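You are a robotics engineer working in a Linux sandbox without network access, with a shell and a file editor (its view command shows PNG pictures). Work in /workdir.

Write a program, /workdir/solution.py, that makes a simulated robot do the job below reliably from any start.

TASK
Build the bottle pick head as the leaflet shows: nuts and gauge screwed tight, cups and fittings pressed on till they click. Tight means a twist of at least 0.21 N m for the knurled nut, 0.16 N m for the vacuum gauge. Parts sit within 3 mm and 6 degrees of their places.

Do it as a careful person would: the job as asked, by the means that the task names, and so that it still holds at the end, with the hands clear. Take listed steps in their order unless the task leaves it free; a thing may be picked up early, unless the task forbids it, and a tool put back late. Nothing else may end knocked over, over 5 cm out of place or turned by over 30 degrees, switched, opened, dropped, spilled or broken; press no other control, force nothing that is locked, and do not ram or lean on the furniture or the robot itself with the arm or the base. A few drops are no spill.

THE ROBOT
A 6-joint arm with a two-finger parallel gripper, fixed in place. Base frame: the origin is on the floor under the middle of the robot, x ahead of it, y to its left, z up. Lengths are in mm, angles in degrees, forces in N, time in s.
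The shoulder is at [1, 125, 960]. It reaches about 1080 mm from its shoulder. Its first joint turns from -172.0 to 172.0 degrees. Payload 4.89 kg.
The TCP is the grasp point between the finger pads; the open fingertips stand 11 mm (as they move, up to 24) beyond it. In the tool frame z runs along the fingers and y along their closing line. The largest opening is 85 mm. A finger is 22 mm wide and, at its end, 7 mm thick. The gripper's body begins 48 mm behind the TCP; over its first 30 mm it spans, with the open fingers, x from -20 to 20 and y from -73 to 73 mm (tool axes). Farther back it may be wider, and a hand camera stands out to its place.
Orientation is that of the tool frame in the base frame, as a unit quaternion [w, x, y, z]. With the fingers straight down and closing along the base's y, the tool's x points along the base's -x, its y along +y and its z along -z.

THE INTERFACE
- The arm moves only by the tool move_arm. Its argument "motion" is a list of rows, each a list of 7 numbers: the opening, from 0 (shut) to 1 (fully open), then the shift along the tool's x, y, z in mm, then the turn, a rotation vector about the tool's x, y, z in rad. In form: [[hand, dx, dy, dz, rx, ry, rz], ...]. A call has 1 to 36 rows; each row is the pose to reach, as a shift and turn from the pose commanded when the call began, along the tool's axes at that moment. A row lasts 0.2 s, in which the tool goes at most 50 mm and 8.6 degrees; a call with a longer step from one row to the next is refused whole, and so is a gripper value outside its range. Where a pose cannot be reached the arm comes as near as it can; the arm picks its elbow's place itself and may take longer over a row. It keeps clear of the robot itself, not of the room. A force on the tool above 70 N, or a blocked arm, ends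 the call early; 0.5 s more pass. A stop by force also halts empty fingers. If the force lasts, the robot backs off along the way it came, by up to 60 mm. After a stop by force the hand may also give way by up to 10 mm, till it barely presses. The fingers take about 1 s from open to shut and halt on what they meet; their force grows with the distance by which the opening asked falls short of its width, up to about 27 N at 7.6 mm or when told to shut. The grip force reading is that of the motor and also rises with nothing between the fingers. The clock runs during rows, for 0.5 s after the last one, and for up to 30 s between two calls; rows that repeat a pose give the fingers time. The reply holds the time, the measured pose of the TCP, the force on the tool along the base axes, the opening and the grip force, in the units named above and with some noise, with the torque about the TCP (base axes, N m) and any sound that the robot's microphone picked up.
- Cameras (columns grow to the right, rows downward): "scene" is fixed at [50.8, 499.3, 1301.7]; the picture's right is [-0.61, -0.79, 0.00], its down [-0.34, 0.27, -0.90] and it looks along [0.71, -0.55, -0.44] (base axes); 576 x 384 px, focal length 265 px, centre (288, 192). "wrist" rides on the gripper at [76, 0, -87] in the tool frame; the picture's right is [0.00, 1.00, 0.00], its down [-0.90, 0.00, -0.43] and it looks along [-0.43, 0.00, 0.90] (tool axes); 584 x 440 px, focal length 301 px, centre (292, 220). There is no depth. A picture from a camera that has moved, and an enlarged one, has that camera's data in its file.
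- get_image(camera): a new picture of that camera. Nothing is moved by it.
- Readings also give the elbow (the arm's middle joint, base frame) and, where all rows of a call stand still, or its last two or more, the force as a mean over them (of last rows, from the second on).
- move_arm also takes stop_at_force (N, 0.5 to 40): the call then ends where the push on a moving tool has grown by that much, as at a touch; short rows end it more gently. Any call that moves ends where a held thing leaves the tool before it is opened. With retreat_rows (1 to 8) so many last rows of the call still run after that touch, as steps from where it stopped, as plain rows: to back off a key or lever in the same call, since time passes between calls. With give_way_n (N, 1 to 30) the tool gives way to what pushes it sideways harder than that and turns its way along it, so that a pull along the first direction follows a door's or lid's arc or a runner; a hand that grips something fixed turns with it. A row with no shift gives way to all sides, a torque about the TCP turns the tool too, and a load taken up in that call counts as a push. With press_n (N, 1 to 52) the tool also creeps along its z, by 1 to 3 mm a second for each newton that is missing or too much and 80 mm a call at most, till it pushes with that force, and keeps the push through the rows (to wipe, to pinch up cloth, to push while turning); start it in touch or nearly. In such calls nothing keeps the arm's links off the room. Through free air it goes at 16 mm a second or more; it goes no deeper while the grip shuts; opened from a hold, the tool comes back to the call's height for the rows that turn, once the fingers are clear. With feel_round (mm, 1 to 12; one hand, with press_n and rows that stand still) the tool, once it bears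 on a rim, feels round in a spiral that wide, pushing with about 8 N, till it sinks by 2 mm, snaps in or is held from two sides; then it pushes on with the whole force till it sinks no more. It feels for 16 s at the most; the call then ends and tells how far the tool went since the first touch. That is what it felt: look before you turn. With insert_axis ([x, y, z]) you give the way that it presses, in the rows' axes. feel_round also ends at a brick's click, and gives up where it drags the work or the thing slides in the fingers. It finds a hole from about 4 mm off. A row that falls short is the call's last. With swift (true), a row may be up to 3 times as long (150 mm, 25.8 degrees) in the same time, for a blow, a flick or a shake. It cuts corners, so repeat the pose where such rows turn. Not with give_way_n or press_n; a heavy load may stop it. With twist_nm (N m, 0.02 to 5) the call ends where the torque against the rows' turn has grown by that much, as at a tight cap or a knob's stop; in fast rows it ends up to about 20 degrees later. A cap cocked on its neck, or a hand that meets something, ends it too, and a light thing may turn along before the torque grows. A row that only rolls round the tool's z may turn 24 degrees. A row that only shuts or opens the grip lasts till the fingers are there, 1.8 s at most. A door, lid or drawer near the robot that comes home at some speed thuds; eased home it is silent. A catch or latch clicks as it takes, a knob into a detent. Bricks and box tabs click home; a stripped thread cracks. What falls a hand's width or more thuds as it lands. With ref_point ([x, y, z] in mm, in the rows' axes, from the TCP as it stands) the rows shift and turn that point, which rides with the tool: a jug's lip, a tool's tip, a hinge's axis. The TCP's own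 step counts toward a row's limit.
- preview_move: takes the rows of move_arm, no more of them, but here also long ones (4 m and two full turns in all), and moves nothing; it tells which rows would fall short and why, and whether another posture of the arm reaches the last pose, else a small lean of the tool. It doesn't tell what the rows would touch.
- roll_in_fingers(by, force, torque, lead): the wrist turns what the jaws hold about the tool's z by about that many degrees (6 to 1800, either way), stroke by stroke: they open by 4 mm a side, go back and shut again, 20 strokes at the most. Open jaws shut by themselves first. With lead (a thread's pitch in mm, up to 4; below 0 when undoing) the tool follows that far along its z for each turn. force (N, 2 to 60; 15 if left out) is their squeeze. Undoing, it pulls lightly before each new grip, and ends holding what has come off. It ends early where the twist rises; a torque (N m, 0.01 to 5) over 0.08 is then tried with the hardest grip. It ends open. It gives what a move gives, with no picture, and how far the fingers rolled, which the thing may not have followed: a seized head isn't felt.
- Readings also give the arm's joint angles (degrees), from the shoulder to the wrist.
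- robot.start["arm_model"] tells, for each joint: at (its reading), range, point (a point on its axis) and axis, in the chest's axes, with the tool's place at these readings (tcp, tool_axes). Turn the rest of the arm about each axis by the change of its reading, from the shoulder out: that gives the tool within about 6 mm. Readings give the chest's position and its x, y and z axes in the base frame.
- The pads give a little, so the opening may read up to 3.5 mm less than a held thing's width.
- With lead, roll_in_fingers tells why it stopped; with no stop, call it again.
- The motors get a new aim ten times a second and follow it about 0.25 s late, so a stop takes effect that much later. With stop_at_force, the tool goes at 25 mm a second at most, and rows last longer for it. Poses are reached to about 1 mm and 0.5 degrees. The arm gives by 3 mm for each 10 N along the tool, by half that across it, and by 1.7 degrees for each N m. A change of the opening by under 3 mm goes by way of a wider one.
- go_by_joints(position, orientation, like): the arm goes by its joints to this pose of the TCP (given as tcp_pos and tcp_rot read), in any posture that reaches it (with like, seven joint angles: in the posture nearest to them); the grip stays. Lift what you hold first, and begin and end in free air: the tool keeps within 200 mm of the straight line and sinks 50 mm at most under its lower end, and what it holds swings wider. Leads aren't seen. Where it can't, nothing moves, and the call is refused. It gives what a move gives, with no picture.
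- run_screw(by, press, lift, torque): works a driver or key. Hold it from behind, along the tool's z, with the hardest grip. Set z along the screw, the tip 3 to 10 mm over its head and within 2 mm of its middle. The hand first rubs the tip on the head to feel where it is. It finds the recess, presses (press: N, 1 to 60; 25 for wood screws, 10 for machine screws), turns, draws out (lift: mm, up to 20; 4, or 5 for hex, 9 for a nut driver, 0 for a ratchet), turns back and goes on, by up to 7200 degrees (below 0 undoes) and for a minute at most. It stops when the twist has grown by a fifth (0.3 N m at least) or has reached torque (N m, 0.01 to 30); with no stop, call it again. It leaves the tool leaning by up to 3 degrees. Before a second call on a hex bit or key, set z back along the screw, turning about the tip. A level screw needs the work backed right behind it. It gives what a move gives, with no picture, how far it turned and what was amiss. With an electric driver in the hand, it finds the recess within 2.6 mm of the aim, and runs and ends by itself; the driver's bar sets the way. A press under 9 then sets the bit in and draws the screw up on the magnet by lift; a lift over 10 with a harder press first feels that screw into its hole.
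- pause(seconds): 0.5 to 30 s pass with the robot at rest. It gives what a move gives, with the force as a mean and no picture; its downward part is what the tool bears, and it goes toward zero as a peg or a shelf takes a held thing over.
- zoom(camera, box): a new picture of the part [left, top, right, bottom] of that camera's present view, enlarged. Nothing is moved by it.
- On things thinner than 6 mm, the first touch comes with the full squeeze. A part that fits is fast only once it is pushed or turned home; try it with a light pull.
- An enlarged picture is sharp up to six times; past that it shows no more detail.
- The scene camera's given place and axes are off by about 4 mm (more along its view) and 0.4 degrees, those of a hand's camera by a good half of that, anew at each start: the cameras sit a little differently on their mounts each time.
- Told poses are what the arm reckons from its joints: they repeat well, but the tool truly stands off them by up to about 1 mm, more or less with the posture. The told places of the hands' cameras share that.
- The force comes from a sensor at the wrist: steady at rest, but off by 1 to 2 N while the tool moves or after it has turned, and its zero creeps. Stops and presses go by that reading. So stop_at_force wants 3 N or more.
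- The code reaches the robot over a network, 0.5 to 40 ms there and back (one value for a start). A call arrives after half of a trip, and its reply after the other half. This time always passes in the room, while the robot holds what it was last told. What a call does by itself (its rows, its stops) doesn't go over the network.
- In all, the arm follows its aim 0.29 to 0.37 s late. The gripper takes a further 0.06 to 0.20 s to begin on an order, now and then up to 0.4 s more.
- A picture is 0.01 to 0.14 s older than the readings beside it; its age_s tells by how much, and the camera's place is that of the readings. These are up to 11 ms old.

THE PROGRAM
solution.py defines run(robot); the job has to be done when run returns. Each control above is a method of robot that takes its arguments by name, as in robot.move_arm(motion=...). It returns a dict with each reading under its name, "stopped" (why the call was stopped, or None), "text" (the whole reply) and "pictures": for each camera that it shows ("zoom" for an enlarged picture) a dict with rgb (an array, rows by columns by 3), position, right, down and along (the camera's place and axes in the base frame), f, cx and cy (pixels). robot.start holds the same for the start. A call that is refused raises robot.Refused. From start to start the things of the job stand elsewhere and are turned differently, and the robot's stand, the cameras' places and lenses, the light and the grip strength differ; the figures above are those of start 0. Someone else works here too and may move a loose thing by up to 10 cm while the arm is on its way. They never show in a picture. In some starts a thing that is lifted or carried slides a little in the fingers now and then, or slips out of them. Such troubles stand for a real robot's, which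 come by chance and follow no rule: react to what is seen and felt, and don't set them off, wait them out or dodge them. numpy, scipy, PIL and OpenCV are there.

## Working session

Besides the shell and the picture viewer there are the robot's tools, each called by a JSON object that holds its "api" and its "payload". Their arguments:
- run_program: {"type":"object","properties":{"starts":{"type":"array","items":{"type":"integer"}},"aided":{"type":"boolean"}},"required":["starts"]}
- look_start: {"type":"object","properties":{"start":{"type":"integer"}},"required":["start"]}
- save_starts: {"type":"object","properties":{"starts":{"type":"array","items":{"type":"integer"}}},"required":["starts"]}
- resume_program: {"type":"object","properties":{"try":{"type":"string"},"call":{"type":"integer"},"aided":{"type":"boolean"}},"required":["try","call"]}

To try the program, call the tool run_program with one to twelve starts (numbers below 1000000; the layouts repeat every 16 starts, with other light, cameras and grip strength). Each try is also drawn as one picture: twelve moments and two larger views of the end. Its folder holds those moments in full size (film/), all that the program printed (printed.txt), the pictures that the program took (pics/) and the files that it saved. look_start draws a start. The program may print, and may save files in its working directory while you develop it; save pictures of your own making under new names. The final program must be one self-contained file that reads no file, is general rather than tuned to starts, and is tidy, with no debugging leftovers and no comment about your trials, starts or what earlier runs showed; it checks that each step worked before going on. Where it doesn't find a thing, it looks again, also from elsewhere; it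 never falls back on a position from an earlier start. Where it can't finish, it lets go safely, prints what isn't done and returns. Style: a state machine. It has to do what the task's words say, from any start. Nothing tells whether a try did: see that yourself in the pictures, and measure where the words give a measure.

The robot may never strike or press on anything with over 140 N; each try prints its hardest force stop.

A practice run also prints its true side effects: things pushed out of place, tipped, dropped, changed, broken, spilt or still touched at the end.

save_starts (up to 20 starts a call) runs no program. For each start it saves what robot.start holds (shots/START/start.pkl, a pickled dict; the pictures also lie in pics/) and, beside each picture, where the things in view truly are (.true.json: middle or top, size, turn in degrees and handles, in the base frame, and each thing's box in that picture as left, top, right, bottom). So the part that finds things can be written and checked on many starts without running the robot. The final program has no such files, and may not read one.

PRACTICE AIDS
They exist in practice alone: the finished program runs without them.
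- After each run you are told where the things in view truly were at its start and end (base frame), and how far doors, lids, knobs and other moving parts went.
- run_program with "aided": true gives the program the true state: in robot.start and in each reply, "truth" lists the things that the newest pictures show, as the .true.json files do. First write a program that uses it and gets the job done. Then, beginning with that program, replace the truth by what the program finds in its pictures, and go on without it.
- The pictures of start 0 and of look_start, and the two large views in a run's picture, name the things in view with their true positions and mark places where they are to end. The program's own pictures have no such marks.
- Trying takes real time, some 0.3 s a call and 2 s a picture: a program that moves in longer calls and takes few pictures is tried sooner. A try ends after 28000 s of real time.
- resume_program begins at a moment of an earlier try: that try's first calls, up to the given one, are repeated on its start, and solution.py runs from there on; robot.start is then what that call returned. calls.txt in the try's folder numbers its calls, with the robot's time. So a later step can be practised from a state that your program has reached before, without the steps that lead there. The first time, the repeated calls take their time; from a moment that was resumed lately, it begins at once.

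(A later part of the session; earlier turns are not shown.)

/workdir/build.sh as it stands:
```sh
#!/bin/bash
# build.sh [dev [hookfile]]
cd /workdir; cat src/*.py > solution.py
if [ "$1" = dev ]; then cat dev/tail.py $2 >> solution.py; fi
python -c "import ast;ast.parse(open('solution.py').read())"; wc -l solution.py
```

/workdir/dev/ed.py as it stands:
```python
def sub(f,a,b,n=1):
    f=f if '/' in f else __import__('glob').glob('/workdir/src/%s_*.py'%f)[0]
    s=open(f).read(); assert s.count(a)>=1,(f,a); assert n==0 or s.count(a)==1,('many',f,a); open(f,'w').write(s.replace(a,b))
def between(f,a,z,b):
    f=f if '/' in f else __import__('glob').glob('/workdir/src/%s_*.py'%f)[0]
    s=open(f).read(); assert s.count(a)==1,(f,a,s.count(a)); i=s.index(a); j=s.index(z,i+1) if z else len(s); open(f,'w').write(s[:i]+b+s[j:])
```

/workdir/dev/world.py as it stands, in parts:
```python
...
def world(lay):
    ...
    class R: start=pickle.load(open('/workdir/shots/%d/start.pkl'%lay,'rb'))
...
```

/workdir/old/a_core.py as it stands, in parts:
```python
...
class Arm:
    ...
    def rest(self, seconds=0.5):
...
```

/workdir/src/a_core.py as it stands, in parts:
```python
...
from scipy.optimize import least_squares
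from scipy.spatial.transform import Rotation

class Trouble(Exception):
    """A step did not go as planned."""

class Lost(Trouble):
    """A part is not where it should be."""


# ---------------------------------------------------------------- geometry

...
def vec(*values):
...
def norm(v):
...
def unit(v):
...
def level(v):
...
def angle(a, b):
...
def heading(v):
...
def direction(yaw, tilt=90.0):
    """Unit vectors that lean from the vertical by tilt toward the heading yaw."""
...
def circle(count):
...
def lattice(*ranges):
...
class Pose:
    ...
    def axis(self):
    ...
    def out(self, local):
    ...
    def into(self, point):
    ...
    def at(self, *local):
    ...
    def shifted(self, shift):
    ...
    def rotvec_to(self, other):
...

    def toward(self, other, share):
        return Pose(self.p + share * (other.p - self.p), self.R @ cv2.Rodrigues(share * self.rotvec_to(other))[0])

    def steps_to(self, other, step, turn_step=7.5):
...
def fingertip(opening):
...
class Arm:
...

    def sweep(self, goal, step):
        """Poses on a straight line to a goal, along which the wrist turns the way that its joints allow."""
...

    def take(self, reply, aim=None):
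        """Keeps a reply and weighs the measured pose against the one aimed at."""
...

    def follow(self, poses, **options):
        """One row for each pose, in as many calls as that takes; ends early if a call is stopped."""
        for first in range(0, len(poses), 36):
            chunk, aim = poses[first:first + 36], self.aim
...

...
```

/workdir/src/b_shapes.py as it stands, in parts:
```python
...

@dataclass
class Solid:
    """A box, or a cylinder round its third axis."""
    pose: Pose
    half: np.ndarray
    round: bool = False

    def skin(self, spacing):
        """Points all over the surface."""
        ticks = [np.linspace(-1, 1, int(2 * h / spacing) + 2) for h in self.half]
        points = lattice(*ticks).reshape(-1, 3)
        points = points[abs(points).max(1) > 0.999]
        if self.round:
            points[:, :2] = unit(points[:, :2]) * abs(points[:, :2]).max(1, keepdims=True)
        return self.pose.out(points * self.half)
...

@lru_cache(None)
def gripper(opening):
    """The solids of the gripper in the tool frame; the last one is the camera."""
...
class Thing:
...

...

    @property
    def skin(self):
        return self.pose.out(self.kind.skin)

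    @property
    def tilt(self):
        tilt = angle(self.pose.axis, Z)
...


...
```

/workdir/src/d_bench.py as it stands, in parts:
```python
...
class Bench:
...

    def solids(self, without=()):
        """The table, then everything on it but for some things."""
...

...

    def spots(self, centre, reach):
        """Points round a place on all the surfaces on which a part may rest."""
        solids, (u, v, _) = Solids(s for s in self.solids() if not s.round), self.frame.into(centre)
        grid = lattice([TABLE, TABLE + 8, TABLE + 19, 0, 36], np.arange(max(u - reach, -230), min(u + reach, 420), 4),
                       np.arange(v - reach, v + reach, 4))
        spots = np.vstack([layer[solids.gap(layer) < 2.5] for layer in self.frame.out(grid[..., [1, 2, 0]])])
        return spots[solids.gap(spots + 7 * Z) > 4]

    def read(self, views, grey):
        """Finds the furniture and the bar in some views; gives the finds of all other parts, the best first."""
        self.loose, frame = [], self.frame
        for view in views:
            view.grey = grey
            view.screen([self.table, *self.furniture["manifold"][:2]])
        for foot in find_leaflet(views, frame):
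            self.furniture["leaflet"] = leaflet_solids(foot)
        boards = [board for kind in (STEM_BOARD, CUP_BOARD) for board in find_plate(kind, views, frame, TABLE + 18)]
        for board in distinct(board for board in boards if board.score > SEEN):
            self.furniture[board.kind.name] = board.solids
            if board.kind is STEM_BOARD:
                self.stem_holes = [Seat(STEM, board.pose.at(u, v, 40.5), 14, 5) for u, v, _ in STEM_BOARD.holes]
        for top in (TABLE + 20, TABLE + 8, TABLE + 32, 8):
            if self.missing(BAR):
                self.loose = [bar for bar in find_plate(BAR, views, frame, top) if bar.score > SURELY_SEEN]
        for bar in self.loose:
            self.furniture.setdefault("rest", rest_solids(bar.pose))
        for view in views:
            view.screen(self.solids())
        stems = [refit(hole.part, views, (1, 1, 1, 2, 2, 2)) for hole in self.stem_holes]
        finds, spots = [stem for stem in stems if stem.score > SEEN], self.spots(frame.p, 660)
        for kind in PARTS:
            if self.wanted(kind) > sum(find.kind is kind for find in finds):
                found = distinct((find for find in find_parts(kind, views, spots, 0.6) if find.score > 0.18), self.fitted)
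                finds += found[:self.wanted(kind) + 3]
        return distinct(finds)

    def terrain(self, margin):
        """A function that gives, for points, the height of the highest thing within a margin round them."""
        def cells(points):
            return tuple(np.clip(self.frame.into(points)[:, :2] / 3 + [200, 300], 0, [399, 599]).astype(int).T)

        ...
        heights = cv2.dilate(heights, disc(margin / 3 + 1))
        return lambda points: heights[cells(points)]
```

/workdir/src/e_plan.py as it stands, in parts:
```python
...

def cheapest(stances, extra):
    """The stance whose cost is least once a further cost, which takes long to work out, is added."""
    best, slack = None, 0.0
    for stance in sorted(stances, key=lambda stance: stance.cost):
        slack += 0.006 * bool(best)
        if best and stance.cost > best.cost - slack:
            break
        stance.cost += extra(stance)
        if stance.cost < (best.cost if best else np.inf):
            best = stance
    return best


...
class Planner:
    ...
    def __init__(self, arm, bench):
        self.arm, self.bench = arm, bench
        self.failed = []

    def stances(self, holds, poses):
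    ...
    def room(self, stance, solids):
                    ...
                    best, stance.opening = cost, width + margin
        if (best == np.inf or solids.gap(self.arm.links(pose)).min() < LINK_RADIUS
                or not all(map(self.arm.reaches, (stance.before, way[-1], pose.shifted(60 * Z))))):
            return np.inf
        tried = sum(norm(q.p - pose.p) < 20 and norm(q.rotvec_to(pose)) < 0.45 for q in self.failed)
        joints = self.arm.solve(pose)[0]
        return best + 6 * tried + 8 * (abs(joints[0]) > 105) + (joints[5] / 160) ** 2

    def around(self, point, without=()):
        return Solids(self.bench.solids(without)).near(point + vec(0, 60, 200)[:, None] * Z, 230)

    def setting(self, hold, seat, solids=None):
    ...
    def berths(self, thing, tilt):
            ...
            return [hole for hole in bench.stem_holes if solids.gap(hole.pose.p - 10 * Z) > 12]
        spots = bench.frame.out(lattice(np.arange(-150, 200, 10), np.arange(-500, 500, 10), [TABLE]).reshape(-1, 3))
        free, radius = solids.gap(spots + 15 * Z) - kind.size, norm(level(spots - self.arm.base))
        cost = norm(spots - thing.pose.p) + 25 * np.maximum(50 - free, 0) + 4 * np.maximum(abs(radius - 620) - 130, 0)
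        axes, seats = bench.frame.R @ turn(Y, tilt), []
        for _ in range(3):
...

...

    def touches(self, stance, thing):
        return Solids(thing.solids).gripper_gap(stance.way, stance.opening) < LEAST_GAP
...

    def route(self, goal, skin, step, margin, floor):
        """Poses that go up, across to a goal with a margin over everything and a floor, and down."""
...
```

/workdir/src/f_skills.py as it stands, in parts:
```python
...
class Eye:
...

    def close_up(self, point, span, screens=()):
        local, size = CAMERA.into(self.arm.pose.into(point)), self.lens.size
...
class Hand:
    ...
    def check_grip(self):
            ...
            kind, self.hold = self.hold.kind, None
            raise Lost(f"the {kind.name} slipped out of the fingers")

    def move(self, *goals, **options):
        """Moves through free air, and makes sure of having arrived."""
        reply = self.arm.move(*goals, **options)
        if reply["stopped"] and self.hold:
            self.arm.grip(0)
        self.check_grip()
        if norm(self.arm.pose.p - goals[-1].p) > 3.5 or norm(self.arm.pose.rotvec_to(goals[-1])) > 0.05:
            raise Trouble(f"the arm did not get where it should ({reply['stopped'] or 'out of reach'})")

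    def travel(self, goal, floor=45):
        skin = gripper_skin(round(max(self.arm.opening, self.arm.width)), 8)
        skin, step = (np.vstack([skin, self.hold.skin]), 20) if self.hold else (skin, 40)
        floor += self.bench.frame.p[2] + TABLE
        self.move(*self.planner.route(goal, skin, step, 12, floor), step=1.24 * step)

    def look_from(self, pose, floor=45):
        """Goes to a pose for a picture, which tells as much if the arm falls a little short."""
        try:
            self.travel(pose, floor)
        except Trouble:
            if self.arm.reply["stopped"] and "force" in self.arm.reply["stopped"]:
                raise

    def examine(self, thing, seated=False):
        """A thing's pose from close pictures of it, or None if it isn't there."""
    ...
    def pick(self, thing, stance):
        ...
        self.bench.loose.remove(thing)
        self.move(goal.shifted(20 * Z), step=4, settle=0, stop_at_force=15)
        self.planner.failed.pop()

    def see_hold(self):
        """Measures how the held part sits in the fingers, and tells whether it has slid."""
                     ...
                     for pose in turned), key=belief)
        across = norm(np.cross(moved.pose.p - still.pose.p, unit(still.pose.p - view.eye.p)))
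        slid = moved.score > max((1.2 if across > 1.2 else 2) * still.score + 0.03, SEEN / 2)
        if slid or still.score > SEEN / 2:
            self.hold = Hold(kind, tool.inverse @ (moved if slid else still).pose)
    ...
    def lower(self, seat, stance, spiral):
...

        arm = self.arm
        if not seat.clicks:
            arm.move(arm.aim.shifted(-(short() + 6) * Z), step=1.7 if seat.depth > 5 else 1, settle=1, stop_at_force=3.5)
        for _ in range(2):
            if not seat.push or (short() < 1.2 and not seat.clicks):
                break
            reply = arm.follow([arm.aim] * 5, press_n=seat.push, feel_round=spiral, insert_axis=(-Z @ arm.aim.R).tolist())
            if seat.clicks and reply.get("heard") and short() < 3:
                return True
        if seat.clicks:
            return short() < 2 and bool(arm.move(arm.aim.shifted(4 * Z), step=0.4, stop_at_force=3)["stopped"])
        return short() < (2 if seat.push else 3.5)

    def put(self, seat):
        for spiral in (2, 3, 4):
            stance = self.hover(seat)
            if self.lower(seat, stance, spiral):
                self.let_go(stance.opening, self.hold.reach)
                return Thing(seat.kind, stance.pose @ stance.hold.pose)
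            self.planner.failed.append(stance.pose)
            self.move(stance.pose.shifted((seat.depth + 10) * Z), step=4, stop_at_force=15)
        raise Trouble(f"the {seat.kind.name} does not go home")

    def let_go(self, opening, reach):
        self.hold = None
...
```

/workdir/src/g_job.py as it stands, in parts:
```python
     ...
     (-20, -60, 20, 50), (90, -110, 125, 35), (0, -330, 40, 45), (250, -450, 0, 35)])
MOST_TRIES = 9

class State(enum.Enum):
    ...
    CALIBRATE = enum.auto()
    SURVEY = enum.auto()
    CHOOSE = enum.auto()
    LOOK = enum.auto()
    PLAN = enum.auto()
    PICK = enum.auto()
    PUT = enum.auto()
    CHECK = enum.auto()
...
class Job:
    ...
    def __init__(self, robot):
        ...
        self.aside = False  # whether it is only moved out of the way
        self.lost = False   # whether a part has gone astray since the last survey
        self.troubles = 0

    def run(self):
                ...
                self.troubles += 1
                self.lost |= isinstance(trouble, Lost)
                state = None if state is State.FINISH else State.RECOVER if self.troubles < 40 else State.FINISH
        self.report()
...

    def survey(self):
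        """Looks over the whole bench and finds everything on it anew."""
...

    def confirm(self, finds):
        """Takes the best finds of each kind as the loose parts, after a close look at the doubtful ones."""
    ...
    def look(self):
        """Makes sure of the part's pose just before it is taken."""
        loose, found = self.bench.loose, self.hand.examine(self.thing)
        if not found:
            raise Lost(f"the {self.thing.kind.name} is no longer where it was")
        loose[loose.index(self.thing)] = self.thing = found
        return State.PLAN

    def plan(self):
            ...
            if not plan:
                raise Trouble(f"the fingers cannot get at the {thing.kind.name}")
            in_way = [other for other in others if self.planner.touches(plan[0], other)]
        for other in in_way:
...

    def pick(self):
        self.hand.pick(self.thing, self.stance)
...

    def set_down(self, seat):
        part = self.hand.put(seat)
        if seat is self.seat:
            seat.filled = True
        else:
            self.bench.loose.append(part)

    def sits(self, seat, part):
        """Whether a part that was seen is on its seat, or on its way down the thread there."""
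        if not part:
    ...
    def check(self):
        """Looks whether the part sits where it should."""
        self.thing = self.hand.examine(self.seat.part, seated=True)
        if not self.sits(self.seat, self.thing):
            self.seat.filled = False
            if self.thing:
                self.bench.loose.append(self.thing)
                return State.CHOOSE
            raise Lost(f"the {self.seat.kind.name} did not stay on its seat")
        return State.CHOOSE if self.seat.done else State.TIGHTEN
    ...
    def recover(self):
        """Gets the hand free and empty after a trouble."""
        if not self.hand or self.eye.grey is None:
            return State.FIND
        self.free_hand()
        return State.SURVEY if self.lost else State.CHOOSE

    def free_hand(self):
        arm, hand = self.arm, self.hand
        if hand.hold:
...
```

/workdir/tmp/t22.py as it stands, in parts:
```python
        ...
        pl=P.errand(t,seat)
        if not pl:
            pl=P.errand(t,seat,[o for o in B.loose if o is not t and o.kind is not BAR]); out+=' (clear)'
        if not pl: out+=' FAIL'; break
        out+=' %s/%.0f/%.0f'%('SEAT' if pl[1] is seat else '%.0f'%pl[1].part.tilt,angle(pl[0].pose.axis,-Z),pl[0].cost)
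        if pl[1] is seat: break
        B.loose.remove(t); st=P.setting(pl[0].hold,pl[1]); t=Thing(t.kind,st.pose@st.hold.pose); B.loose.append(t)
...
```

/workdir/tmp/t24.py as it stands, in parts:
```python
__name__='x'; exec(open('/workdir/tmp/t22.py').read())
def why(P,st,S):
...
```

```bash
cd /workdir && for s in 64 65 66 70 71 72 79 84; do ./lg $s 0 9999 190 | awk '/PLAN/{sp=($3=="spring" && /SEAT/); p=$0; buf=""} sp{buf=buf "\n" $0} sp&&/press=/{pr=1} sp&&/lower/{ if(pr) print buf; pr=0; buf=""}' | grep -v "stop_=3.5" | sed -E 's/the commanded pose is now the m//; s/it sank and bears again, or is held from two sides/held/' | cut -c1-150; done | head -75
```

```text
#100 PLAN spring [-45. -92.8 -39.3] tilt 0 s0.70 cost 2.1 lean 0 hold [-3. 0. 20.3] slant 0 open 29 -> SEAT 
#107 hold slid=False [-2.7 -0. 20.2] slant 0.4 | still s0.50 | other s0.52 [-0.3 -0. 0.5] 0 
#111 > move press=5 feel_=2 | row 5: held;  | F [-0.4, 0.2, -0.1] w 15.6 [-1.3, 1.0, -3.8] 
#111 lower True off [-1.4 0.5 0.5] lean 0 

#141 PLAN spring [163.9 380.6 -39.] tilt 0 s0.71 cost 5.6 lean 15 hold [0.1 0. 21.8] slant 15 open 29 -> SEAT 
#149 hold slid=False [1.2 -0.1 21.7] slant 14.9 | still s0.40 | other s0.62 [2.8 0.1 -4.3] 12 
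#153 > move press=5 feel_=2 | row 5: held;  | F [0.3, 0.1, 0.6] w 15.6 [-2.0, -0.8, 0.1] 
#154 lower True off [-0.4 -1.4 1.4] lean 15 

#120 PLAN spring [2.4 245. -21.5] tilt 0 s0.69 cost 0.9 lean 0 hold [0. 0. 20.3] slant 0 open 29 -> SEAT 
#127 hold slid=False [-0.4 0.2 20.7] slant 0.5 | still s0.56 | other s0.57 [-0.1 -0. 0.2] 0 
#131 > move press=5 feel_=2 | row 5: held;  | F [-0.1, 0.8, -0.6] w 15.1 [-0.1, -0.2, -4.2] 
#131 lower True off [-0.8 -0.4 -0.1] lean 1 

#141 PLAN spring [152.2 276. -40.1] tilt 0 s0.67 cost 0.9 lean 0 hold [0. 0. 20.3] slant 0 open 29 -> SEAT 
#148 hold slid=False [0.2 0.1 20.6] slant 0.3 | still s0.42 | other s0.52 [-0.9 0. 1.] 0 
#152 > move press=5 feel_=2 | row 5: held;  | F [-0.5, -0.1, -0.5] w 15.1 [1.2, 1.2, -3.9] 
#152 lower True off [1.5 -0.7 -0.1] lean 0 

#254 PLAN spring [-85.6 457.4 -39.7] tilt 0 s0.73 cost 0.9 lean 0 hold [0. 0. 20.3] slant 0 open 29 -> SEAT 
#261 hold slid=False [0.3 0.2 20.2] slant 0.2 | still s0.45 | other s0.54 [7. -0.1 -8.7] 13 
#265 > move press=5 feel_=2 | row 5: held;  | F [-0.7, -0.3, -1.3] w 15.1 [0.4, -1.3, -4.1] 
#265 lower True off [-0.6 -0.7 -0.2] lean 0 

#189 hold slid=False [-0.1 0. 21.9] slant 15.8 | still s0.35 | other s0.42 [9.2 0. -8.4] 23 
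#192 > move press=5 feel_=3 | row 5: held;  | F [1.0, -0.6, -0.1] w 15.2 [0.9, 4.6, -1.9] 
#193 > move press=5 feel_=3 | row 5: held;  | F [0.8, 0.6, 0.2] w 15.2 [0.8, -2.7, -0.2] 
#193 lower True off [2.7 0.2 1.1] lean 16 

#108 PLAN spring [111.1 258. -39.] tilt 0 s0.70 cost 0.9 lean 0 hold [0. 0. 20.3] slant 0 open 29 -> SEAT 
#115 hold slid=False [0.4 -0. 20.1] slant 0.6 | still s0.51 | other s0.52 [-0.6 -0. 1.] 0 
#118 > move press=5 feel_=2 | row 5: held;  | F [0.0, 0.9, 0.4] w 15.6 [0.6, -0.2, -3.8] 
#118 lower True off [0.4 -0.5 0.7] lean 1 

#168 PLAN spring [-11.9 439.4 -40.6] tilt 0 s0.67 cost 0.9 lean 0 hold [0. 0. 20.3] slant 0 open 29 -> SEAT 
#175 hold slid=False [-0. -0. 20.3] slant 0.1 | still s0.53 | other s0.53 [-0.3 -0. 0.5] 0 
#178 > move press=5 feel_=2 | row 5: held;  | F [0.0, 0.8, 0.5] w 15.6 [-0.4, -1.9, -3.9] 
#178 lower True off [0.1 -1.6 -0.8] lean 0 

#219 PLAN spring [131. 409.1 -39.5] tilt 1 s0.69 cost 4.6 lean 15 hold [-0.1 0. 21.8] slant 15 open 29 -> SEAT 
#226 hold slid=False [0.4 0.1 21.5] slant 14.0 | still s0.38 | other s0.42 [5. -0. -2.1] 36 
#230 > move press=5 feel_=2 | row 5: held;  | F [0.5, -1.2, -0.9] w 15.2 [1.3, 0.4, -3.6] 
#230 lower True off [1.1 -0.3 0.8] lean 14 

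#135 PLAN spring [-137.6 191.3 -40.5] tilt 0 s0.66 cost 0.9 lean 0 hold [0. 0. 20.3] slant 0 open 29 -> SEAT 
#142 hold slid=False [-0.4 -0.1 20.6] slant 0.2 | still s0.41 | other s0.56 [-3.2 -0. 3.] 1 
#146 > move press=5 feel_=2 | row 5: held;  | F [-0.6, -0.3, 0.0] w 15.6 [1.3, 2.0, -3.8] 
#146 lower True off [1.1 1.4 -0.8] lean 0 

#151 PLAN spring [161.1 253.9 -38.9] tilt 0 s0.68 cost 0.9 lean 0 hold [0. 0. 20.3] slant 0 open 29 -> SEAT 
#158 hold slid=False [-0.2 -0. 19.8] slant 0.7 | still s0.50 | other s0.52 [-1.2 -0. 1.1] 11 
#162 > move press=5 feel_=2 | row 5: held;  | F [0.6, 1.1, -0.2] w 15.6 [0.4, -1.2, -3.8] 
#163 > move press=5 feel_=2 | row 5: held;  | F [-0.2, -0.9, 0.5] w 15.6 [0.9, 1.9, 0.0] 
#163 lower True off [0.6 1.2 1.1] lean 1 

#219 PLAN spring [136.1 363.4 -37.7] tilt 1 s0.61 cost 0.9 lean 1 hold [0. 0. 20.3] slant 0 open 29 -> SEAT 
#226 hold slid=True [0.2 -0.1 23.9] slant 1.8 | still s0.39 | other s0.52 [-0.5 -0.1 3.9] 1 
#228 hold slid=False [0.1 -0.2 23.9] slant 1.7 | still s0.49 | other s0.50 [-3.8 0.1 -0.3] 23 
#231 > move press=5 feel_=2 | row 5: held;  | F [-0.5, 0.7, 0.1] w 15.1 [1.5, -1.8, -3.7] 
#231 lower True off [1.1 -1.5 -1.5] lean 2 
```

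```bash
cd /workdir && cp -r src old/src_024b && cat > tmp/e1.py <<'E'
exec(open('/workdir/dev/ed.py').read())
sub('a','from scipy.spatial.transform','from scipy.sparse.csgraph import dijkstra\nfrom scipy.spatial.transform')
sub('a','''class Lost(Trouble):
    """A part is not where it should be."""


''','')
between('a','        for first in range(0, len(poses), 36):','    def move(self','''        while poses:
            chunk, poses = (poses, []) if len(poses) <= 36 else (poses[:34] + poses[33:34] * 2, poses[34:])
            rows = [[self.opening / FULL_OPENING, *self.aim.into(q.p), *self.aim.rotvec_to(q)] for q in chunk]
            reply = self.robot.move_arm(motion=np.array(rows).tolist(), **options)
            self.take(reply, None if "press_n" in options else chunk[-1])
            if reply["stopped"] or not self.aim.near(chunk[-1], 5):
                break
        return self.reply

''')
sub('a','''    def toward(self, other, share):''','''    def near(self, other, slack):
        """Whether another pose is within so many mm and degrees."""
        return max(norm(other.p - self.p), np.degrees(norm(self.rotvec_to(other)))) < slack

    def toward(self, other, share):''')

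# ---- bench
between('d','    def spots(self','    def terrain(self','''    def spots(self, centre, reach):
        """Points round a place on all the level surfaces on which a part may rest."""
        solids = Solids(s for s in self.solids() if not s.round and s.pose.axis[2] > 0.95)
        u, v, _ = self.frame.into(centre)
        grid = lattice([TABLE, TABLE + 8, TABLE + 19, 0, 36], np.arange(max(u - reach, -230), min(u + reach, 420), 4),
                       np.arange(v - reach, v + reach, 4))
        spots = np.vstack([layer[solids.gap(layer) < 2.5] for layer in self.frame.out(grid[..., [1, 2, 0]])])
        return spots[solids.gap(spots + 7 * Z) > 4]

    def furnish(self, views):
        """Finds the leaflet and the two boards in some views."""
        frame = self.frame
        for view in views:
            view.screen([self.table, *self.furniture["manifold"][:2]])
        for foot in find_leaflet(views, frame):
            self.furniture["leaflet"] = leaflet_solids(foot)
        boards = [board for kind in (STEM_BOARD, CUP_BOARD) for board in find_plate(kind, views, frame, TABLE + 18)]
        for board in distinct(board for board in boards if board.score > SEEN):
            self.furniture[board.kind.name] = board.solids
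            if board.kind is STEM_BOARD:
                self.stem_holes = [Seat(STEM, board.pose.at(u, v, 40.5), 14, 5) for u, v, _ in STEM_BOARD.holes]

    def finds(self, views, centre, reach):
        """What may be the missing parts in some views of a place, the best first.  The bar is taken on at once."""
        for top in (TABLE + 20, TABLE + 8, TABLE + 32, 8):
            if self.missing(BAR):
                self.loose += [bar for bar in find_plate(BAR, views, self.frame, top) if bar.score > SURELY_SEEN]
        for bar in (thing for thing in self.loose if thing.kind is BAR):
            self.furniture.setdefault("rest", rest_solids(bar.pose))
        for view in views:
            view.screen(self.solids())
        stems = [refit(hole.part, views, (1, 1, 1, 2, 2, 2)) for hole in self.stem_holes if self.missing(STEM)]
        known, spots = self.fitted + self.loose, self.spots(centre, reach)
        finds = distinct((stem for stem in stems if stem.score > SEEN), known)
        for kind in PARTS:
            if self.missing(kind) > sum(find.kind is kind for find in finds):
                found = distinct((find for find in find_parts(kind, views, spots, 0.6) if find.score > 0.18), known)
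                finds += found[:self.missing(kind) + 3]
        return distinct(finds)

''')
sub('d','''self.frame.into(points)[:, :2] / 3 + [200, 300], 0, [399, 599]).astype(int).T)''','''self.frame.into(points)[..., :2] / 3 + [200, 300], 0, [399, 599]).astype(int).T)''')
sub('d','''        return lambda points: heights[cells(points)]''','''        return lambda points: heights[cells(points)].T''')

# ---- planner
sub('e','''        self.failed = []
''','''        self.failed, self.everything = [], None
''')
sub('e','''        if (best == np.inf or solids.gap(self.arm.links(pose)).min() < LINK_RADIUS
                or not all(map(self.arm.reaches, (stance.before, way[-1], pose.shifted(60 * Z))))):
            return np.inf
        tried = sum(norm(q.p - pose.p) < 20 and norm(q.rotvec_to(pose)) < 0.45 for q in self.failed)
        joints = self.arm.solve(pose)[0]
        return best + 6 * tried + 8 * (abs(joints[0]) > 105) + (joints[5] / 160) ** 2

    def around(self, point, without=()):
        return Solids(self.bench.solids(without)).near(point + vec(0, 60, 200)[:, None] * Z, 230)
''','''        return best if best == np.inf else best + self.strain(pose, stance.before, way[-1], pose.shifted(60 * Z))

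    def strain(self, *poses):
        """What it costs the arm to work at a pose and to pass through some more; a pose that has failed costs extra."""
        if (not all(map(self.arm.reaches, poses))
                or self.everything.gap([self.arm.links(pose) for pose in poses[:2]]).min() < LINK_RADIUS):
            return np.inf
        tried, joints = sum(poses[0].near(pose, 23) for pose in self.failed), self.arm.solve(poses[0])[0]
        return 6 * tried + 8 * (abs(joints[0]) > 105) + (joints[5] / 160) ** 2

    def around(self, point, without=()):
        """The solids that the gripper could meet at a point."""
        self.everything = Solids(self.bench.solids(without))
        return self.everything.near(point + vec(0, 60, 200)[:, None] * Z, 230)
''')
sub('e','''        spots = bench.frame.out(lattice(np.arange(-150, 200, 10), np.arange(-500, 500, 10), [TABLE]).reshape(-1, 3))
        free, radius = solids.gap(spots + 15 * Z) - kind.size, norm(level(spots - self.arm.base))
        cost = norm(spots - thing.pose.p) + 25 * np.maximum(50 - free, 0) + 4 * np.maximum(abs(radius - 620) - 130, 0)
''','''        spots = bench.grid(10)
        free, radius = solids.gap(spots + 15 * Z) - kind.size, norm(level(spots - self.arm.base))
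        cost = (norm(spots - thing.pose.p) + 25 * np.maximum(50 - free, 0) + 600 * bench.brink(spots)
                + 4 * np.maximum(abs(radius - 620) - 130, 0))
''')
sub('d','''    def spots(self''','''    def grid(self, spacing):
        """Points all over the working part of the table."""
        return self.frame.out(lattice(range(-150, 211, spacing), range(-500, 501, spacing), [TABLE]).reshape(-1, 3))

    def brink(self, points):
        """How near points are to the table's front edge, from 0 to 1."""
        return ramp(self.frame.into(points)[..., 0], -40, -180)

    def spots(self''')
sub('e','''    def touches(self, stance, thing):''','''    def way_out(self, stance, thing):
        """The least level shift after which a part that was taken can be lifted past any overhang."""
        def clear(shift):
            trail = [shift / 2 + 2 * Z] + [shift + height * Z for height in range(2, 60, 8)]
            return (solids.gap([thing.skin + step for step in trail]).min() > 0
                    and solids.gripper_gap([stance.pose.shifted(step) for step in trail], stance.hold.width) > 0)

        solids = self.around(thing.pose.p, [thing])
        shifts = [np.zeros(3)] + [length * way for length in (8, 16, 28, 45) for way in circle(12)]
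        return next(filter(clear, shifts), shifts[0])

    def touches(self, stance, thing):''')
between('e','    def route(self',None,'''    def detour(self, goal, hold):
        """Places of the tool by way of which a part is carried over open table, where a fall does least harm."""
        bench, ends = self.bench, [pose.out(hold.pose.p) for pose in (self.arm.aim, goal)]
        points = np.vstack([ends, bench.grid(40)])
        trails, table = np.linspace(points[:, None], points, 18)[1:-1], points[-1, 2]
        harm = (1 + 3 * bench.brink(trails) + (bench.terrain(hold.kind.width / 2 + 18)(trails) - table) / 10
                + 2 * ramp(bench.terrain(60)(trails) - table, 20, 50))
        lengths = norm(level(points[:, None] - points))
        costs = (harm.mean(0) * lengths + 40) * (lengths < 300)
        onward, places, here = dijkstra(costs, indices=1, return_predecessors=True)[1], [], 0
        while onward[here] > 1:
            here = onward[here]
            places.append(points[here])
        return places

    def route(self, goal, skin, step, margin, floor, via=()):
        """Poses that lead to a goal by way of some places, with a margin over everything and above a floor."""
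        start, bare = self.arm.aim, self.bench.terrain(margin)
        across = [start] + self.arm.sweep(goal, step, via)
        rises = [self.rise(q, skin, lambda points: np.maximum(bare(points) + margin, floor)) for q in across]
        heights = np.add(rises if via else np.maximum(rises, 0), [q.p[2] for q in across])
        heights = np.append(maximum_filter1d(heights, 3)[:-1], max(*heights[-2:], goal.p[2]))
        if not via:
            heights = np.minimum(np.maximum.accumulate(heights), np.maximum.accumulate(heights[::-1])[::-1])
        apart = abs(np.subtract.outer(*[np.arange(len(heights))] * 2))
        heights = (heights - (2 if via else 0.7) * step * apart).max(1)
        across = [Pose(vec(*q.p[:2], z), q.R) for q, z in zip(across, heights)]
        return across[:1] * 2 * bool(across[0].p[2] > start.p[2]) + across[1:] + [across[-1], goal]
''')
between('a','    def sweep(self','    def take(self','''    def sweep(self, goal, step, via=()):
        """Poses on straight lines by way of some places to a goal; the wrist turns the way that its joints allow."""
        start, yaws = self.aim, (self.yaw_of(self.aim), self.yaw_of(goal))
        corners = np.array([start.p, *(level(place) + goal.p[2] * Z for place in via), goal.p])
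        along = np.append(0, np.cumsum(norm(np.diff(corners, axis=0))))
        count = int(max(along[-1] / step, np.hypot(yaws[1] - yaws[0], angle(start.axis, goal.axis)) / 7)) + 1
        return [Pose(vec(*(np.interp(share * along[-1], along, values) for values in corners.T)),
                     tool_axes(np.interp(share, (0, 1), yaws), start.axis + share * (goal.axis - start.axis)))
                for share in np.arange(1, count + 1) / count]

''')

# ---- skills
sub('f','raise Lost(','raise Trouble(')
between('f','    def move(self, *goals','    def look_from','''    def move(self, *goals, **options):
        """Moves through free air, and makes sure of having arrived."""
        arm, goal = self.arm, goals[-1]
        stopped = arm.move(*goals, **options)["stopped"]
        if not stopped and arm.pose.near(goal, 12) and not arm.pose.near(goal, 3):
            stopped = arm.move(goal, step=4, stop_at_force=10)["stopped"]
        if stopped and self.hold:
            arm.grip(0)
        self.check_grip()
        if not arm.pose.near(goal, 3.5):
            raise Trouble(f"the arm did not get where it should ({stopped or 'out of reach'})")

    def travel(self, goal, floor=45):
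        """Goes to a pose over everything on the bench; a part is carried low and round things where that can be."""
        arm, planner, hold, table = self.arm, self.planner, self.hold, self.bench.frame.p[2] + TABLE
        skin = gripper_skin(round(max(arm.opening, arm.width)), 8)
        skin, step = (np.vstack([skin, hold.skin]), 20) if hold else (skin, 40)
        via = planner.detour(goal, hold) if hold and hold.kind is not BAR else ()
        route = via and planner.route(goal, skin, step, 11, table + 20, via)
        if not route or not all(map(arm.reaches, route)):
            route = planner.route(goal, skin, step, 12, table + (20 if hold else floor))
        self.move(*route, step=1.24 * step)

''')
sub('f','''        self.move(goal.shifted(20 * Z), step=4, settle=0, stop_at_force=15)
''','''        free = goal.shifted(self.planner.way_out(stance, thing))
        self.move(free.shifted(2 * Z), free.shifted(20 * Z), step=4, settle=0, stop_at_force=15)
''')
sub('f','''        across = norm(np.cross(moved.pose.p - still.pose.p, unit(still.pose.p - view.eye.p)))
        slid = moved.score > max((1.2 if across > 1.2 else 2) * still.score + 0.03, SEEN / 2)
''','''        across = norm(view.project(moved.skin) - view.project(still.skin)).max() / view.scale(part.pose.p)
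        slid = moved.score > max((1.25 if across > 1.6 else 2) * still.score + 0.03, SEEN - 0.05)
''')
between('f','        arm = self.arm\n        if not seat.clicks:','    def let_go','''        arm = self.arm
        press = dict(press_n=seat.push, feel_round=spiral, insert_axis=(-Z @ arm.aim.R).tolist())
        if seat.clicks:
            if any(arm.follow([arm.aim] * 5, **press).get("heard") and short() < 3 for _ in range(2)):
                return True
            return short() < 2 and bool(arm.move(arm.aim.shifted(4 * Z), step=0.4, stop_at_force=3)["stopped"])
        arm.move(arm.aim.shifted(-(short() + 6) * Z), step=1.7 if seat.depth > 5 else 1, settle=1, stop_at_force=3.5)
        if not seat.push:
            return short() < 3.5
        if short() > 1.8:
            arm.follow([arm.aim] * 5, **press)
        return -3.5 < short() < 2.2 and norm(level(arm.pose.p - stance.pose.p)) < 4.5

    def put(self, seat):
        """Sets the held part on a seat and keeps hold of it; gives the stance at which it sits."""
        for spiral in (2, 3, 4):
            stance = self.hover(seat)
            if self.lower(seat, stance, spiral):
                return stance
            self.planner.failed.append(stance.pose)
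            self.move(stance.pose.shifted((seat.depth + 10) * Z), step=4, stop_at_force=15)
        raise Trouble(f"the {seat.kind.name} does not go home")

''')

# ---- job
sub('g','''    SURVEY = enum.auto()
''','''    SURVEY = enum.auto()
    SEARCH = enum.auto()
''')
sub('g','''        self.lost = False   # whether a part has gone astray since the last survey
''','''        self.scene = None   # the place where that part was last known to be
''')
sub('g','''                self.lost |= isinstance(trouble, Lost)
''','''                self.scene = self.arm.pose.p if state is State.PUT else self.scene
''')
between('g','    def survey(self','    def confirm(self','''    def shoot(self, shots, distance):
        """Pictures of places on the table."""
        frame, views = self.bench.frame, []
        for u, v, yaw, slope in shots:
            target = frame.out([u, v, TABLE])
            pose = vantage(target, heading(frame.R[:, 0]) + yaw, slope, distance, 12)
            self.hand.look_from(self.planner.within_reach(pose, target), floor=distance / 3)
            views += self.eye.overview()
        return views

    def survey(self):
        """Looks over the whole bench and finds everything on it anew."""
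        bench, views = self.bench, []
        bench.loose = []
        for shots in SURVEY_ROUNDS:
            views += self.shoot(shots, 440)
            self.eye.learn_grey(views)
            bench.furnish(views)
            self.confirm(bench.finds(views, bench.frame.p, 620))
            if bench.complete:
                break
        return State.CHOOSE

    def search(self):
        """Looks for a part that has gone astray round the place where it was last, and at what it may have hit."""
        bench, (u, v, _) = self.bench, self.bench.frame.into(self.scene)
        for seat in bench.exposed_springs():
            if norm(level(seat.pose.p - self.scene)) < 110:
                seat.filled = self.sits(seat, self.hand.examine(seat.part, seated=True))
        views = self.shoot([(u + du, v + dv, yaw, slope) for du, dv, yaw, slope in SEARCH_VIEWS], 360)
        self.confirm(bench.finds(views, self.scene, 170))
        return State.CHOOSE if bench.complete else State.SURVEY

''')
sub('g','''MOST_TRIES = 9''','''# The same for a search round a place.
SEARCH_VIEWS = ((0, 20, -115, 30), (-20, 0, -35, 30), (-20, 0, 35, 30), (0, -20, 115, 30))
MOST_TRIES = 9''')
sub('d','''    def solids(self, without''','''    @property
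    def complete(self):
        """Whether a part is known for each empty seat."""
        return not any(self.missing(seat.kind) > 0 for seat in self.seats)

    def solids(self, without''')
sub('f','''    def close_up(self''','''    def learn_grey(self, views):
        """Takes the table's colour from some views of it."""
        self.grey = np.median([view.rgb[::8, ::8] for view in views], (0, 1, 2))
        for view in views:
            view.grey = self.grey

    def close_up(self''')
sub('g','''        loose, found = self.bench.loose, self.hand.examine(self.thing)
        if not found:
            raise Lost(f"the {self.thing.kind.name} is no longer where it was")
        loose[loose.index(self.thing)] = self.thing = found
        return State.PLAN
''','''        thing = self.thing
        self.scene, self.thing = thing.pose.p, self.hand.examine(thing)
        self.bench.loose.remove(thing)
        if not self.thing:
            raise Trouble(f"the {thing.kind.name} is no longer where it was")
        self.bench.loose.append(self.thing)
        return State.PLAN
''')
between('g','    def set_down(self','    def sits(self','''    def set_down(self, seat):
        stance = self.hand.put(seat)
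        if seat is self.seat:
            seat.filled = True
        else:
            self.bench.loose.append(Thing(seat.kind, stance.pose @ stance.hold.pose))
        self.hand.let_go(stance.opening, stance.hold.reach)

''')
sub('g','''        self.thing = self.hand.examine(self.seat.part, seated=True)
''','''        self.scene, self.thing = self.seat.pose.p, self.hand.examine(self.seat.part, seated=True)
''')
sub('g','raise Lost(','raise Trouble(')
sub('g','''        return State.SURVEY if self.lost else State.CHOOSE
''','''        if not self.bench.complete and self.scene is not None:
            return State.SEARCH
        return State.CHOOSE if self.seat and self.seat.tries % 4 else State.SURVEY
''')
E
python tmp/e1.py && ./build.sh dev && cat tmp/t13.py
```

```text
1940 solution.py
exec(open('dev/world.py').read())
def desc(g): return 'c%.1f l%d s%d o%d'%(g.cost,angle(g.pose.axis,-Z),g.hold.slant,g.opening-g.hold.width)
for lay in map(int,sys.argv[1:]):
    arm,B,pl=world(lay); print('L',lay,end=' '); tt=time.time()
    for seat in B.seats:
        t=[t for t in B.loose if t.kind is seat.kind][0]; t0=time.time()
        g=pl.grasp(t,[seat]); how=''
        if not g:
            for tilt in t.kind.rests if t.kind is not BAR else ():
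                g=pl.grasp(t,pl.berths(t,tilt)); how='park%d'%tilt
                if g: break
        if not g or g[0].cost>4.5 or how or t.tilt>20: print('|',t.kind.name.split()[-1],B.frame.into(t.pose.p).round().astype(int).tolist(),int(t.tilt),how,desc(g[0]) if g else 'NONE','%.0fs'%(time.time()-t0),end=' ')
        B.loose.remove(t); seat.filled=True; seat.tight=bool(seat.thread)
    print('T%.0f'%(time.time()-tt),flush=True)
```

```bash
cd /workdir && cat > tmp/e2.py <<'E'
exec(open('/workdir/dev/ed.py').read())
sub('g','''        for seat in bench.exposed_springs():
            if norm(level(seat.pose.p - self.scene)) < 110:
                seat.filled = self.sits(seat, self.hand.examine(seat.part, seated=True))
''','')
sub('g',', and at what it may have hit."""','."""')
sub('g','''        self.free_hand()
        if not self.bench.complete and''','''        self.free_hand()
        for seat in self.bench.exposed_springs():
            if norm(level(seat.pose.p - self.scene)) < 110:
                seat.filled = self.sits(seat, self.hand.examine(seat.part, seated=True))
        if not self.bench.complete and''')
sub('g','"""Gets the hand free and empty after a trouble."""','"""Gets the hand free and empty after a trouble, and looks whether a spring was knocked off."""')
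sub('g','''            if self.thing:
                self.bench.loose.append(self.thing)
                return State.CHOOSE
''','''            self.bench.loose += [self.thing] * bool(self.thing)
''')
E
python tmp/e2.py; cat > tmp/t27.py <<'E'
exec(open('dev/world.py').read())
ims=[]
for lay in map(int,sys.argv[1:]):
    arm,B,pl=world(lay); im=np.full((520,1100,3),255,np.uint8)
    def px(p): q=B.frame.into(p); return np.stack([550-q[...,1],300-q[...,0]],-1).round().astype(np.int32)
    for s in B.solids()[1:]: cv2.fillPoly(im,[cv2.convexHull(px(s.skin(5)))],(190,190,190) if max(s.half)>50 else (90,90,90))
    h=Hand(None,arm,None,B); h.planner=pl; routes=[]; h.move=lambda *r,**k: routes.append(r); T=0
    for seat in B.seats:
        t=[t for t in B.loose if t.kind is seat.kind][0]
        g=pl.grasp(t,[seat]); 
        if g:
            t0=time.time(); w=pl.way_out(g[0],t)
            if norm(w): print(lay,t.kind.name,'way out',w)
        B.loose.remove(t)
        if g:
            h.hold=g[0].hold; arm.aim=g[0].pose.shifted(20*Z); arm.opening=0; arm.reply=dict(arm.reply,grip_width=h.hold.width)
            h.travel(pl.setting(h.hold,seat).pose.shifted((seat.depth+20)*Z)); T=max(T,time.time()-t0)
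            for q in routes[-1]:
                z=q.out(h.hold.skin)[:,2].min()-740
                cv2.circle(im,tuple(px(q.out(h.hold.pose.p)).tolist()),3,(0,160,0) if z<28 else (0,0,255) if z<50 else (255,140,0) if z<80 else (255,0,0),-1)
            cv2.polylines(im,[px(np.array([q.out(h.hold.pose.p) for q in routes[-1]]))],False,(0,0,0))
        seat.filled=True; seat.tight=bool(seat.thread)
    ims.append(im); print('T',T,[len(r) for r in routes])
Image.fromarray(np.vstack(ims)).save('tmp/m.png')
E
python tmp/t27.py 3 7
```

```text
3 knurled nut way out [4.   6.93 0.  ]
T 0.5195643901824951 [15, 43, 15, 13, 26, 35, 29, 30, 28, 37, 14, 38, 21, 27, 37, 16, 14, 18, 39, 17]
T 0.4980356693267822 [11, 31, 17, 18, 31, 13, 22, 23, 28, 26, 14, 18, 37, 29, 21, 30, 14, 38, 8]
```

View /workdir/tmp/m.png

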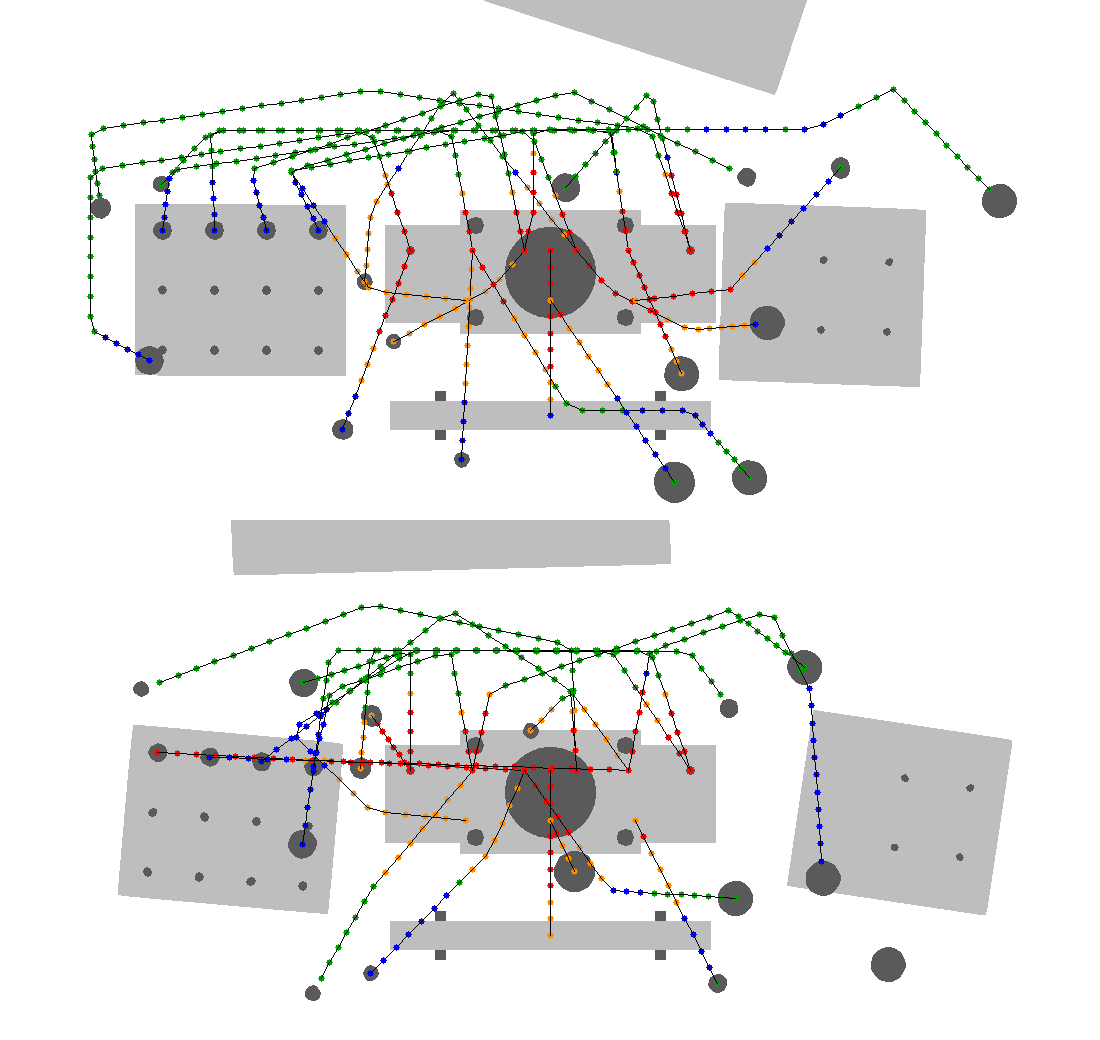

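```bash
cd /workdir && sed -e 's|            for q in routes\[-1\]:|            if seat.kind is STEM:\n                goal=routes[-1][-1]; via=pl.detour(goal,h.hold); r=pl.route(goal,h.hold.skin,20,11,760,via); print(B.frame.into(np.array(via).reshape(-1,3)).round().tolist(),[arm.solve(q)[0].round().tolist() for q in r if not arm.reaches(q)][:2],arm.limits.T.tolist())\n&|' tmp/t27.py > tmp/t27b.py; python tmp/t27b.py 7
```

```text
[[130.0, 220.0, -52.0], [170.0, 100.0, -52.0]] [] [[-170.0, -95.0, 2.0, -66.0, -170.0, -175.0], [170.0, 112.0, 164.0, 273.0, 170.0, 175.0]]
[[130.0, 420.0, -52.0], [170.0, 340.0, -52.0], [210.0, 60.0, -52.0]] [[66.0, 80.0, 0.0, 80.0, 90.0, 8.0], [66.0, 81.0, 0.0, 81.0, 90.0, 9.0]] [[-170.0, -95.0, 2.0, -66.0, -170.0, -175.0], [170.0, 112.0, 164.0, 273.0, 170.0, 175.0]]
[[210.0, 100.0, -52.0], [130.0, -20.0, -52.0]] [] [[-170.0, -95.0, 2.0, -66.0, -170.0, -175.0], [170.0, 112.0, 164.0, 273.0, 170.0, 175.0]]
[[210.0, 260.0, -52.0], [170.0, 180.0, -52.0], [170.0, -60.0, -52.0]] [[57.0, 76.0, 9.0, 85.0, 90.0, 1.0], [56.0, 81.0, 0.0, 81.0, 90.0, 0.0]] [[-170.0, -95.0, 2.0, -66.0, -170.0, -175.0], [170.0, 112.0, 164.0, 273.0, 170.0, 175.0]]
T 0.4422719478607178 [11, 31, 17, 18, 31, 13, 22, 23, 28, 26, 14, 18, 37, 29, 21, 30, 14, 38, 8]
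```

```bash
cd /workdir && cat > tmp/e3.py <<'E'
exec(open('/workdir/dev/ed.py').read())
between('e','        """Places of the tool by way of which','        trails, table =','''        """Places by way of which a part is carried over open table, where a fall does least harm."""
        arm, bench, ends = self.arm, self.bench, (self.arm.aim, goal)
        points = np.array([end.out(hold.pose.p) for end in ends] + [
            point for point in bench.grid(40)
            if all(arm.reaches(Pose(point + 90 * Z, tool_axes(heading(point), end.axis)), 16) for end in ends)])
''')
sub('e','''@lru_cache(None)
def holds_of''','''@dataclass
class Shove:
    """A pose of the shut fingers beside a part, and the shift with which they push it."""
    pose: Pose
    shift: np.ndarray
    cost: float

    @property
    def before(self):
        return self.pose.at(0, 0, -40)


@lru_cache(None)
def holds_of''')
sub('e','''def cheapest(stances, extra):
    """The stance whose cost is least once a further cost, which takes long to work out, is added."""
    best, slack = None, 0.0
    for stance in sorted(stances, key=lambda stance: stance.cost):
        slack += 0.006 * bool(best)
        if best and stance.cost > best.cost - slack:
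            break
        stance.cost += extra(stance)
        if stance.cost < (best.cost if best else np.inf):
            best = stance
''','''def cheapest(choices, extra):
    """The choice whose cost is least once a further cost, which takes long to work out, is added."""
    best, slack = None, 0.0
    for choice in sorted(choices, key=lambda choice: choice.cost):
        slack += 0.006 * bool(best)
        if best and choice.cost > best.cost - slack:
            break
        choice.cost += extra(choice)
        if choice.cost < (best.cost if best else np.inf):
            best = choice
''')
sub('e','''    def way_out(self''','''    def slides(self, thing):
        """Level shifts that bring a thing to more room, each with its cost."""
        bottom, solids = thing.skin[:, 2].min(), Solids(self.bench.solids([thing]))
        walls = Solids(s for s in solids.solids[1:] if s.fine_skin[:, 2].max() > bottom + 10)
        foot = level(thing.pose.p) + bottom * Z
        for way in circle(16) @ self.bench.frame.R.T:
            shifts = np.arange(12, 170, 12)[:, None] * way
            shifts = shifts[np.minimum.accumulate(solids.gap(thing.skin + shifts[:, None] + 2 * Z).min(1)) > -3.5]
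            room = walls.gap(foot + shifts + 20 * Z)
            costs = (0.25 * np.maximum(55 - room, 0) + norm(shifts) / 30 + solids.gap(foot + shifts) / 4
                     + 6 * self.bench.brink(foot + shifts))
            if len(shifts) > 1:
                yield shifts[1 + costs[1:].argmin()], costs[1:].min()

    def shove(self, thing):
        """The best way to push a thing that the fingers cannot take to where there is more room, or None."""
        def extra(shove):
            way = unit(shove.shift)
            beside = (shove.pose.shifted(-back * way) for back in itertools.count(12, 4))
            shove.pose = next(q for q in beside if own.gripper_gap([q, q.at(0, 0, -20)], 0) > 2.5)
            end, before = shove.pose.shifted(shove.shift), shove.before
            legs = ([shove.pose], [before, before.at(0, 0, 20), before.shifted(40 * Z), end.at(0, 0, -40)],
                    shove.pose.steps_to(end, 15))
            if any(solids.gripper_gap(leg, 0) < LEAST_GAP for leg in legs):
                return np.inf
            return self.strain(shove.pose, end, before)

        solids, own, shoves = self.around(thing.pose.p, [thing]), Solids(thing.solids), []
        spots = {BAR: [v * Y for v in (0, -60, 60, -125, 125)], STEM: [z * Z for z in (0, -25, 25)]}
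        for (shift, cost), yaw, lean in itertools.product(self.slides(thing), (0, 90, 180, 270), (0, 22, 40)):
            for side in (0, 90, 180, 270)[:4 if lean else 1]:
                axes = tool_axes(heading(shift) + yaw, -direction(heading(shift) + side, lean))
                lowest = (gripper_skin(0, 8) @ axes[2]).min() - thing.skin[:, 2].min()
                for spot, height in itertools.product(spots.get(thing.kind, [0 * Z]), (3, 10)[:1 + (thing.kind is not BAR)]):
                    place = level(thing.pose.out(spot) - fingertip(0) * axes[:, 2]) + (height - lowest) * Z
                    shoves.append(Shove(Pose(place, axes), shift, cost + lean / 20 + height / 4 + norm(spot) / 25))
        return cheapest(shoves, extra)

    def way_out(self''')
sub('f','''    def see_hold(self''','''    def shove(self, shove):
        arm = self.arm
        self.planner.failed.append(shove.pose)
        arm.grip(0)
        self.travel(shove.before)
        self.move(shove.pose, step=4, stop_at_force=6)
        arm.move(shove.pose.shifted(shove.shift), step=4, stop_at_force=10)
        self.move(arm.aim.shifted(-4 * unit(shove.shift)), arm.aim.shifted(-4 * unit(shove.shift)).at(0, 0, -40), step=5)

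    def see_hold(self''')
sub('g','''    PICK = enum.auto()
''','''    SHOVE = enum.auto()
    PICK = enum.auto()
''')
sub('g','''                raise Trouble(f"the fingers cannot get at the {thing.kind.name}")
''','''                return State.SHOVE
''')
sub('g','''    def pick(self):''','''    def shove(self):
        """Pushes a part that lies in a tight place out of it."""
        shove = self.planner.shove(self.thing)
        if not shove:
            raise Trouble(f"the fingers cannot get at the {self.thing.kind.name}")
        self.hand.shove(shove)
        self.bench.loose.remove(self.thing)
        self.scene = self.thing.pose.p + shove.shift
        return State.SEARCH

    def pick(self):''')
sub('tmp/t22.py','''        if not pl: out+=' FAIL'; break''','''        if not pl:
            t1=time.time(); sh=P.shove(t)
            if sh:
                out+=' SHOVE%s/%.0f/%.0f(%.0fs)'%((sh.shift@B.frame.R).round()[:2],angle(sh.pose.axis,-Z),sh.cost,time.time()-t1); B.loose.remove(t); t=Thing(t.kind,t.pose.shifted(sh.shift)); B.loose.append(t); continue
        if not pl: out+=' FAIL'; break''')
E
python tmp/e3.py; cat tmp/par.sh; grep -c . tmp/t22.log; S=$(grep -E "FAIL|LOOP" tmp/t22.log | cut -d' ' -f1 | tr '\n' ' '); echo $S; tmp/par.sh tmp/t22.py $S
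```

```text
#!/bin/bash
# usage: par.sh script args...  (splits args over two processes)
s=$1; shift; a=("$@"); n=$(( (${#a[@]}+1)/2 ))
export OMP_NUM_THREADS=1 OPENBLAS_NUM_THREADS=1
python $s "${a[@]:0:$n}" > tmp/o1 2>&1 & python $s "${a[@]:$n}" > tmp/o2 2>&1; wait; cat tmp/o1 tmp/o2
26
12 13 14 15 20 21 24
12 knurled nut [  73. -105.   14.] tilt 90 ax 83: (clear) SHOVE[ -0. -24.]/22/13(2s) (clear) SHOVE[ -0. -84.]/22/13(1s) SEAT/47/7 23s
13 red air fitting [ 18. -89.  18.] tilt 180 ax -19: 90/30/22 SEAT/45/13 16s
14 coil spring [ -50. -123.  -45.] tilt 90 ax -163: 90/0/10 90/0/6 0/60/22 SEAT/0/1 12s
15 blue air fitting [-63.   4. -34.] tilt 180 ax 8: 90/30/27 SEAT/45/13 15s
20 red air fitting [ 132. -192.  -43.] tilt 90 ax 26: 90/0/7 SEAT/45/13 5s
21 cup stem [ 29. 185. -42.] tilt 96 ax 26: (clear) SHOVE[96.  0.]/0/5(0s) 90/6/6 SEAT/45/12 5s
24 cup stem [ 38. 187. -43.] tilt 84 ax -155: (clear) SHOVE[108.   0.]/0/5(0s) 90/6/4 SEAT/45/12 6s
```

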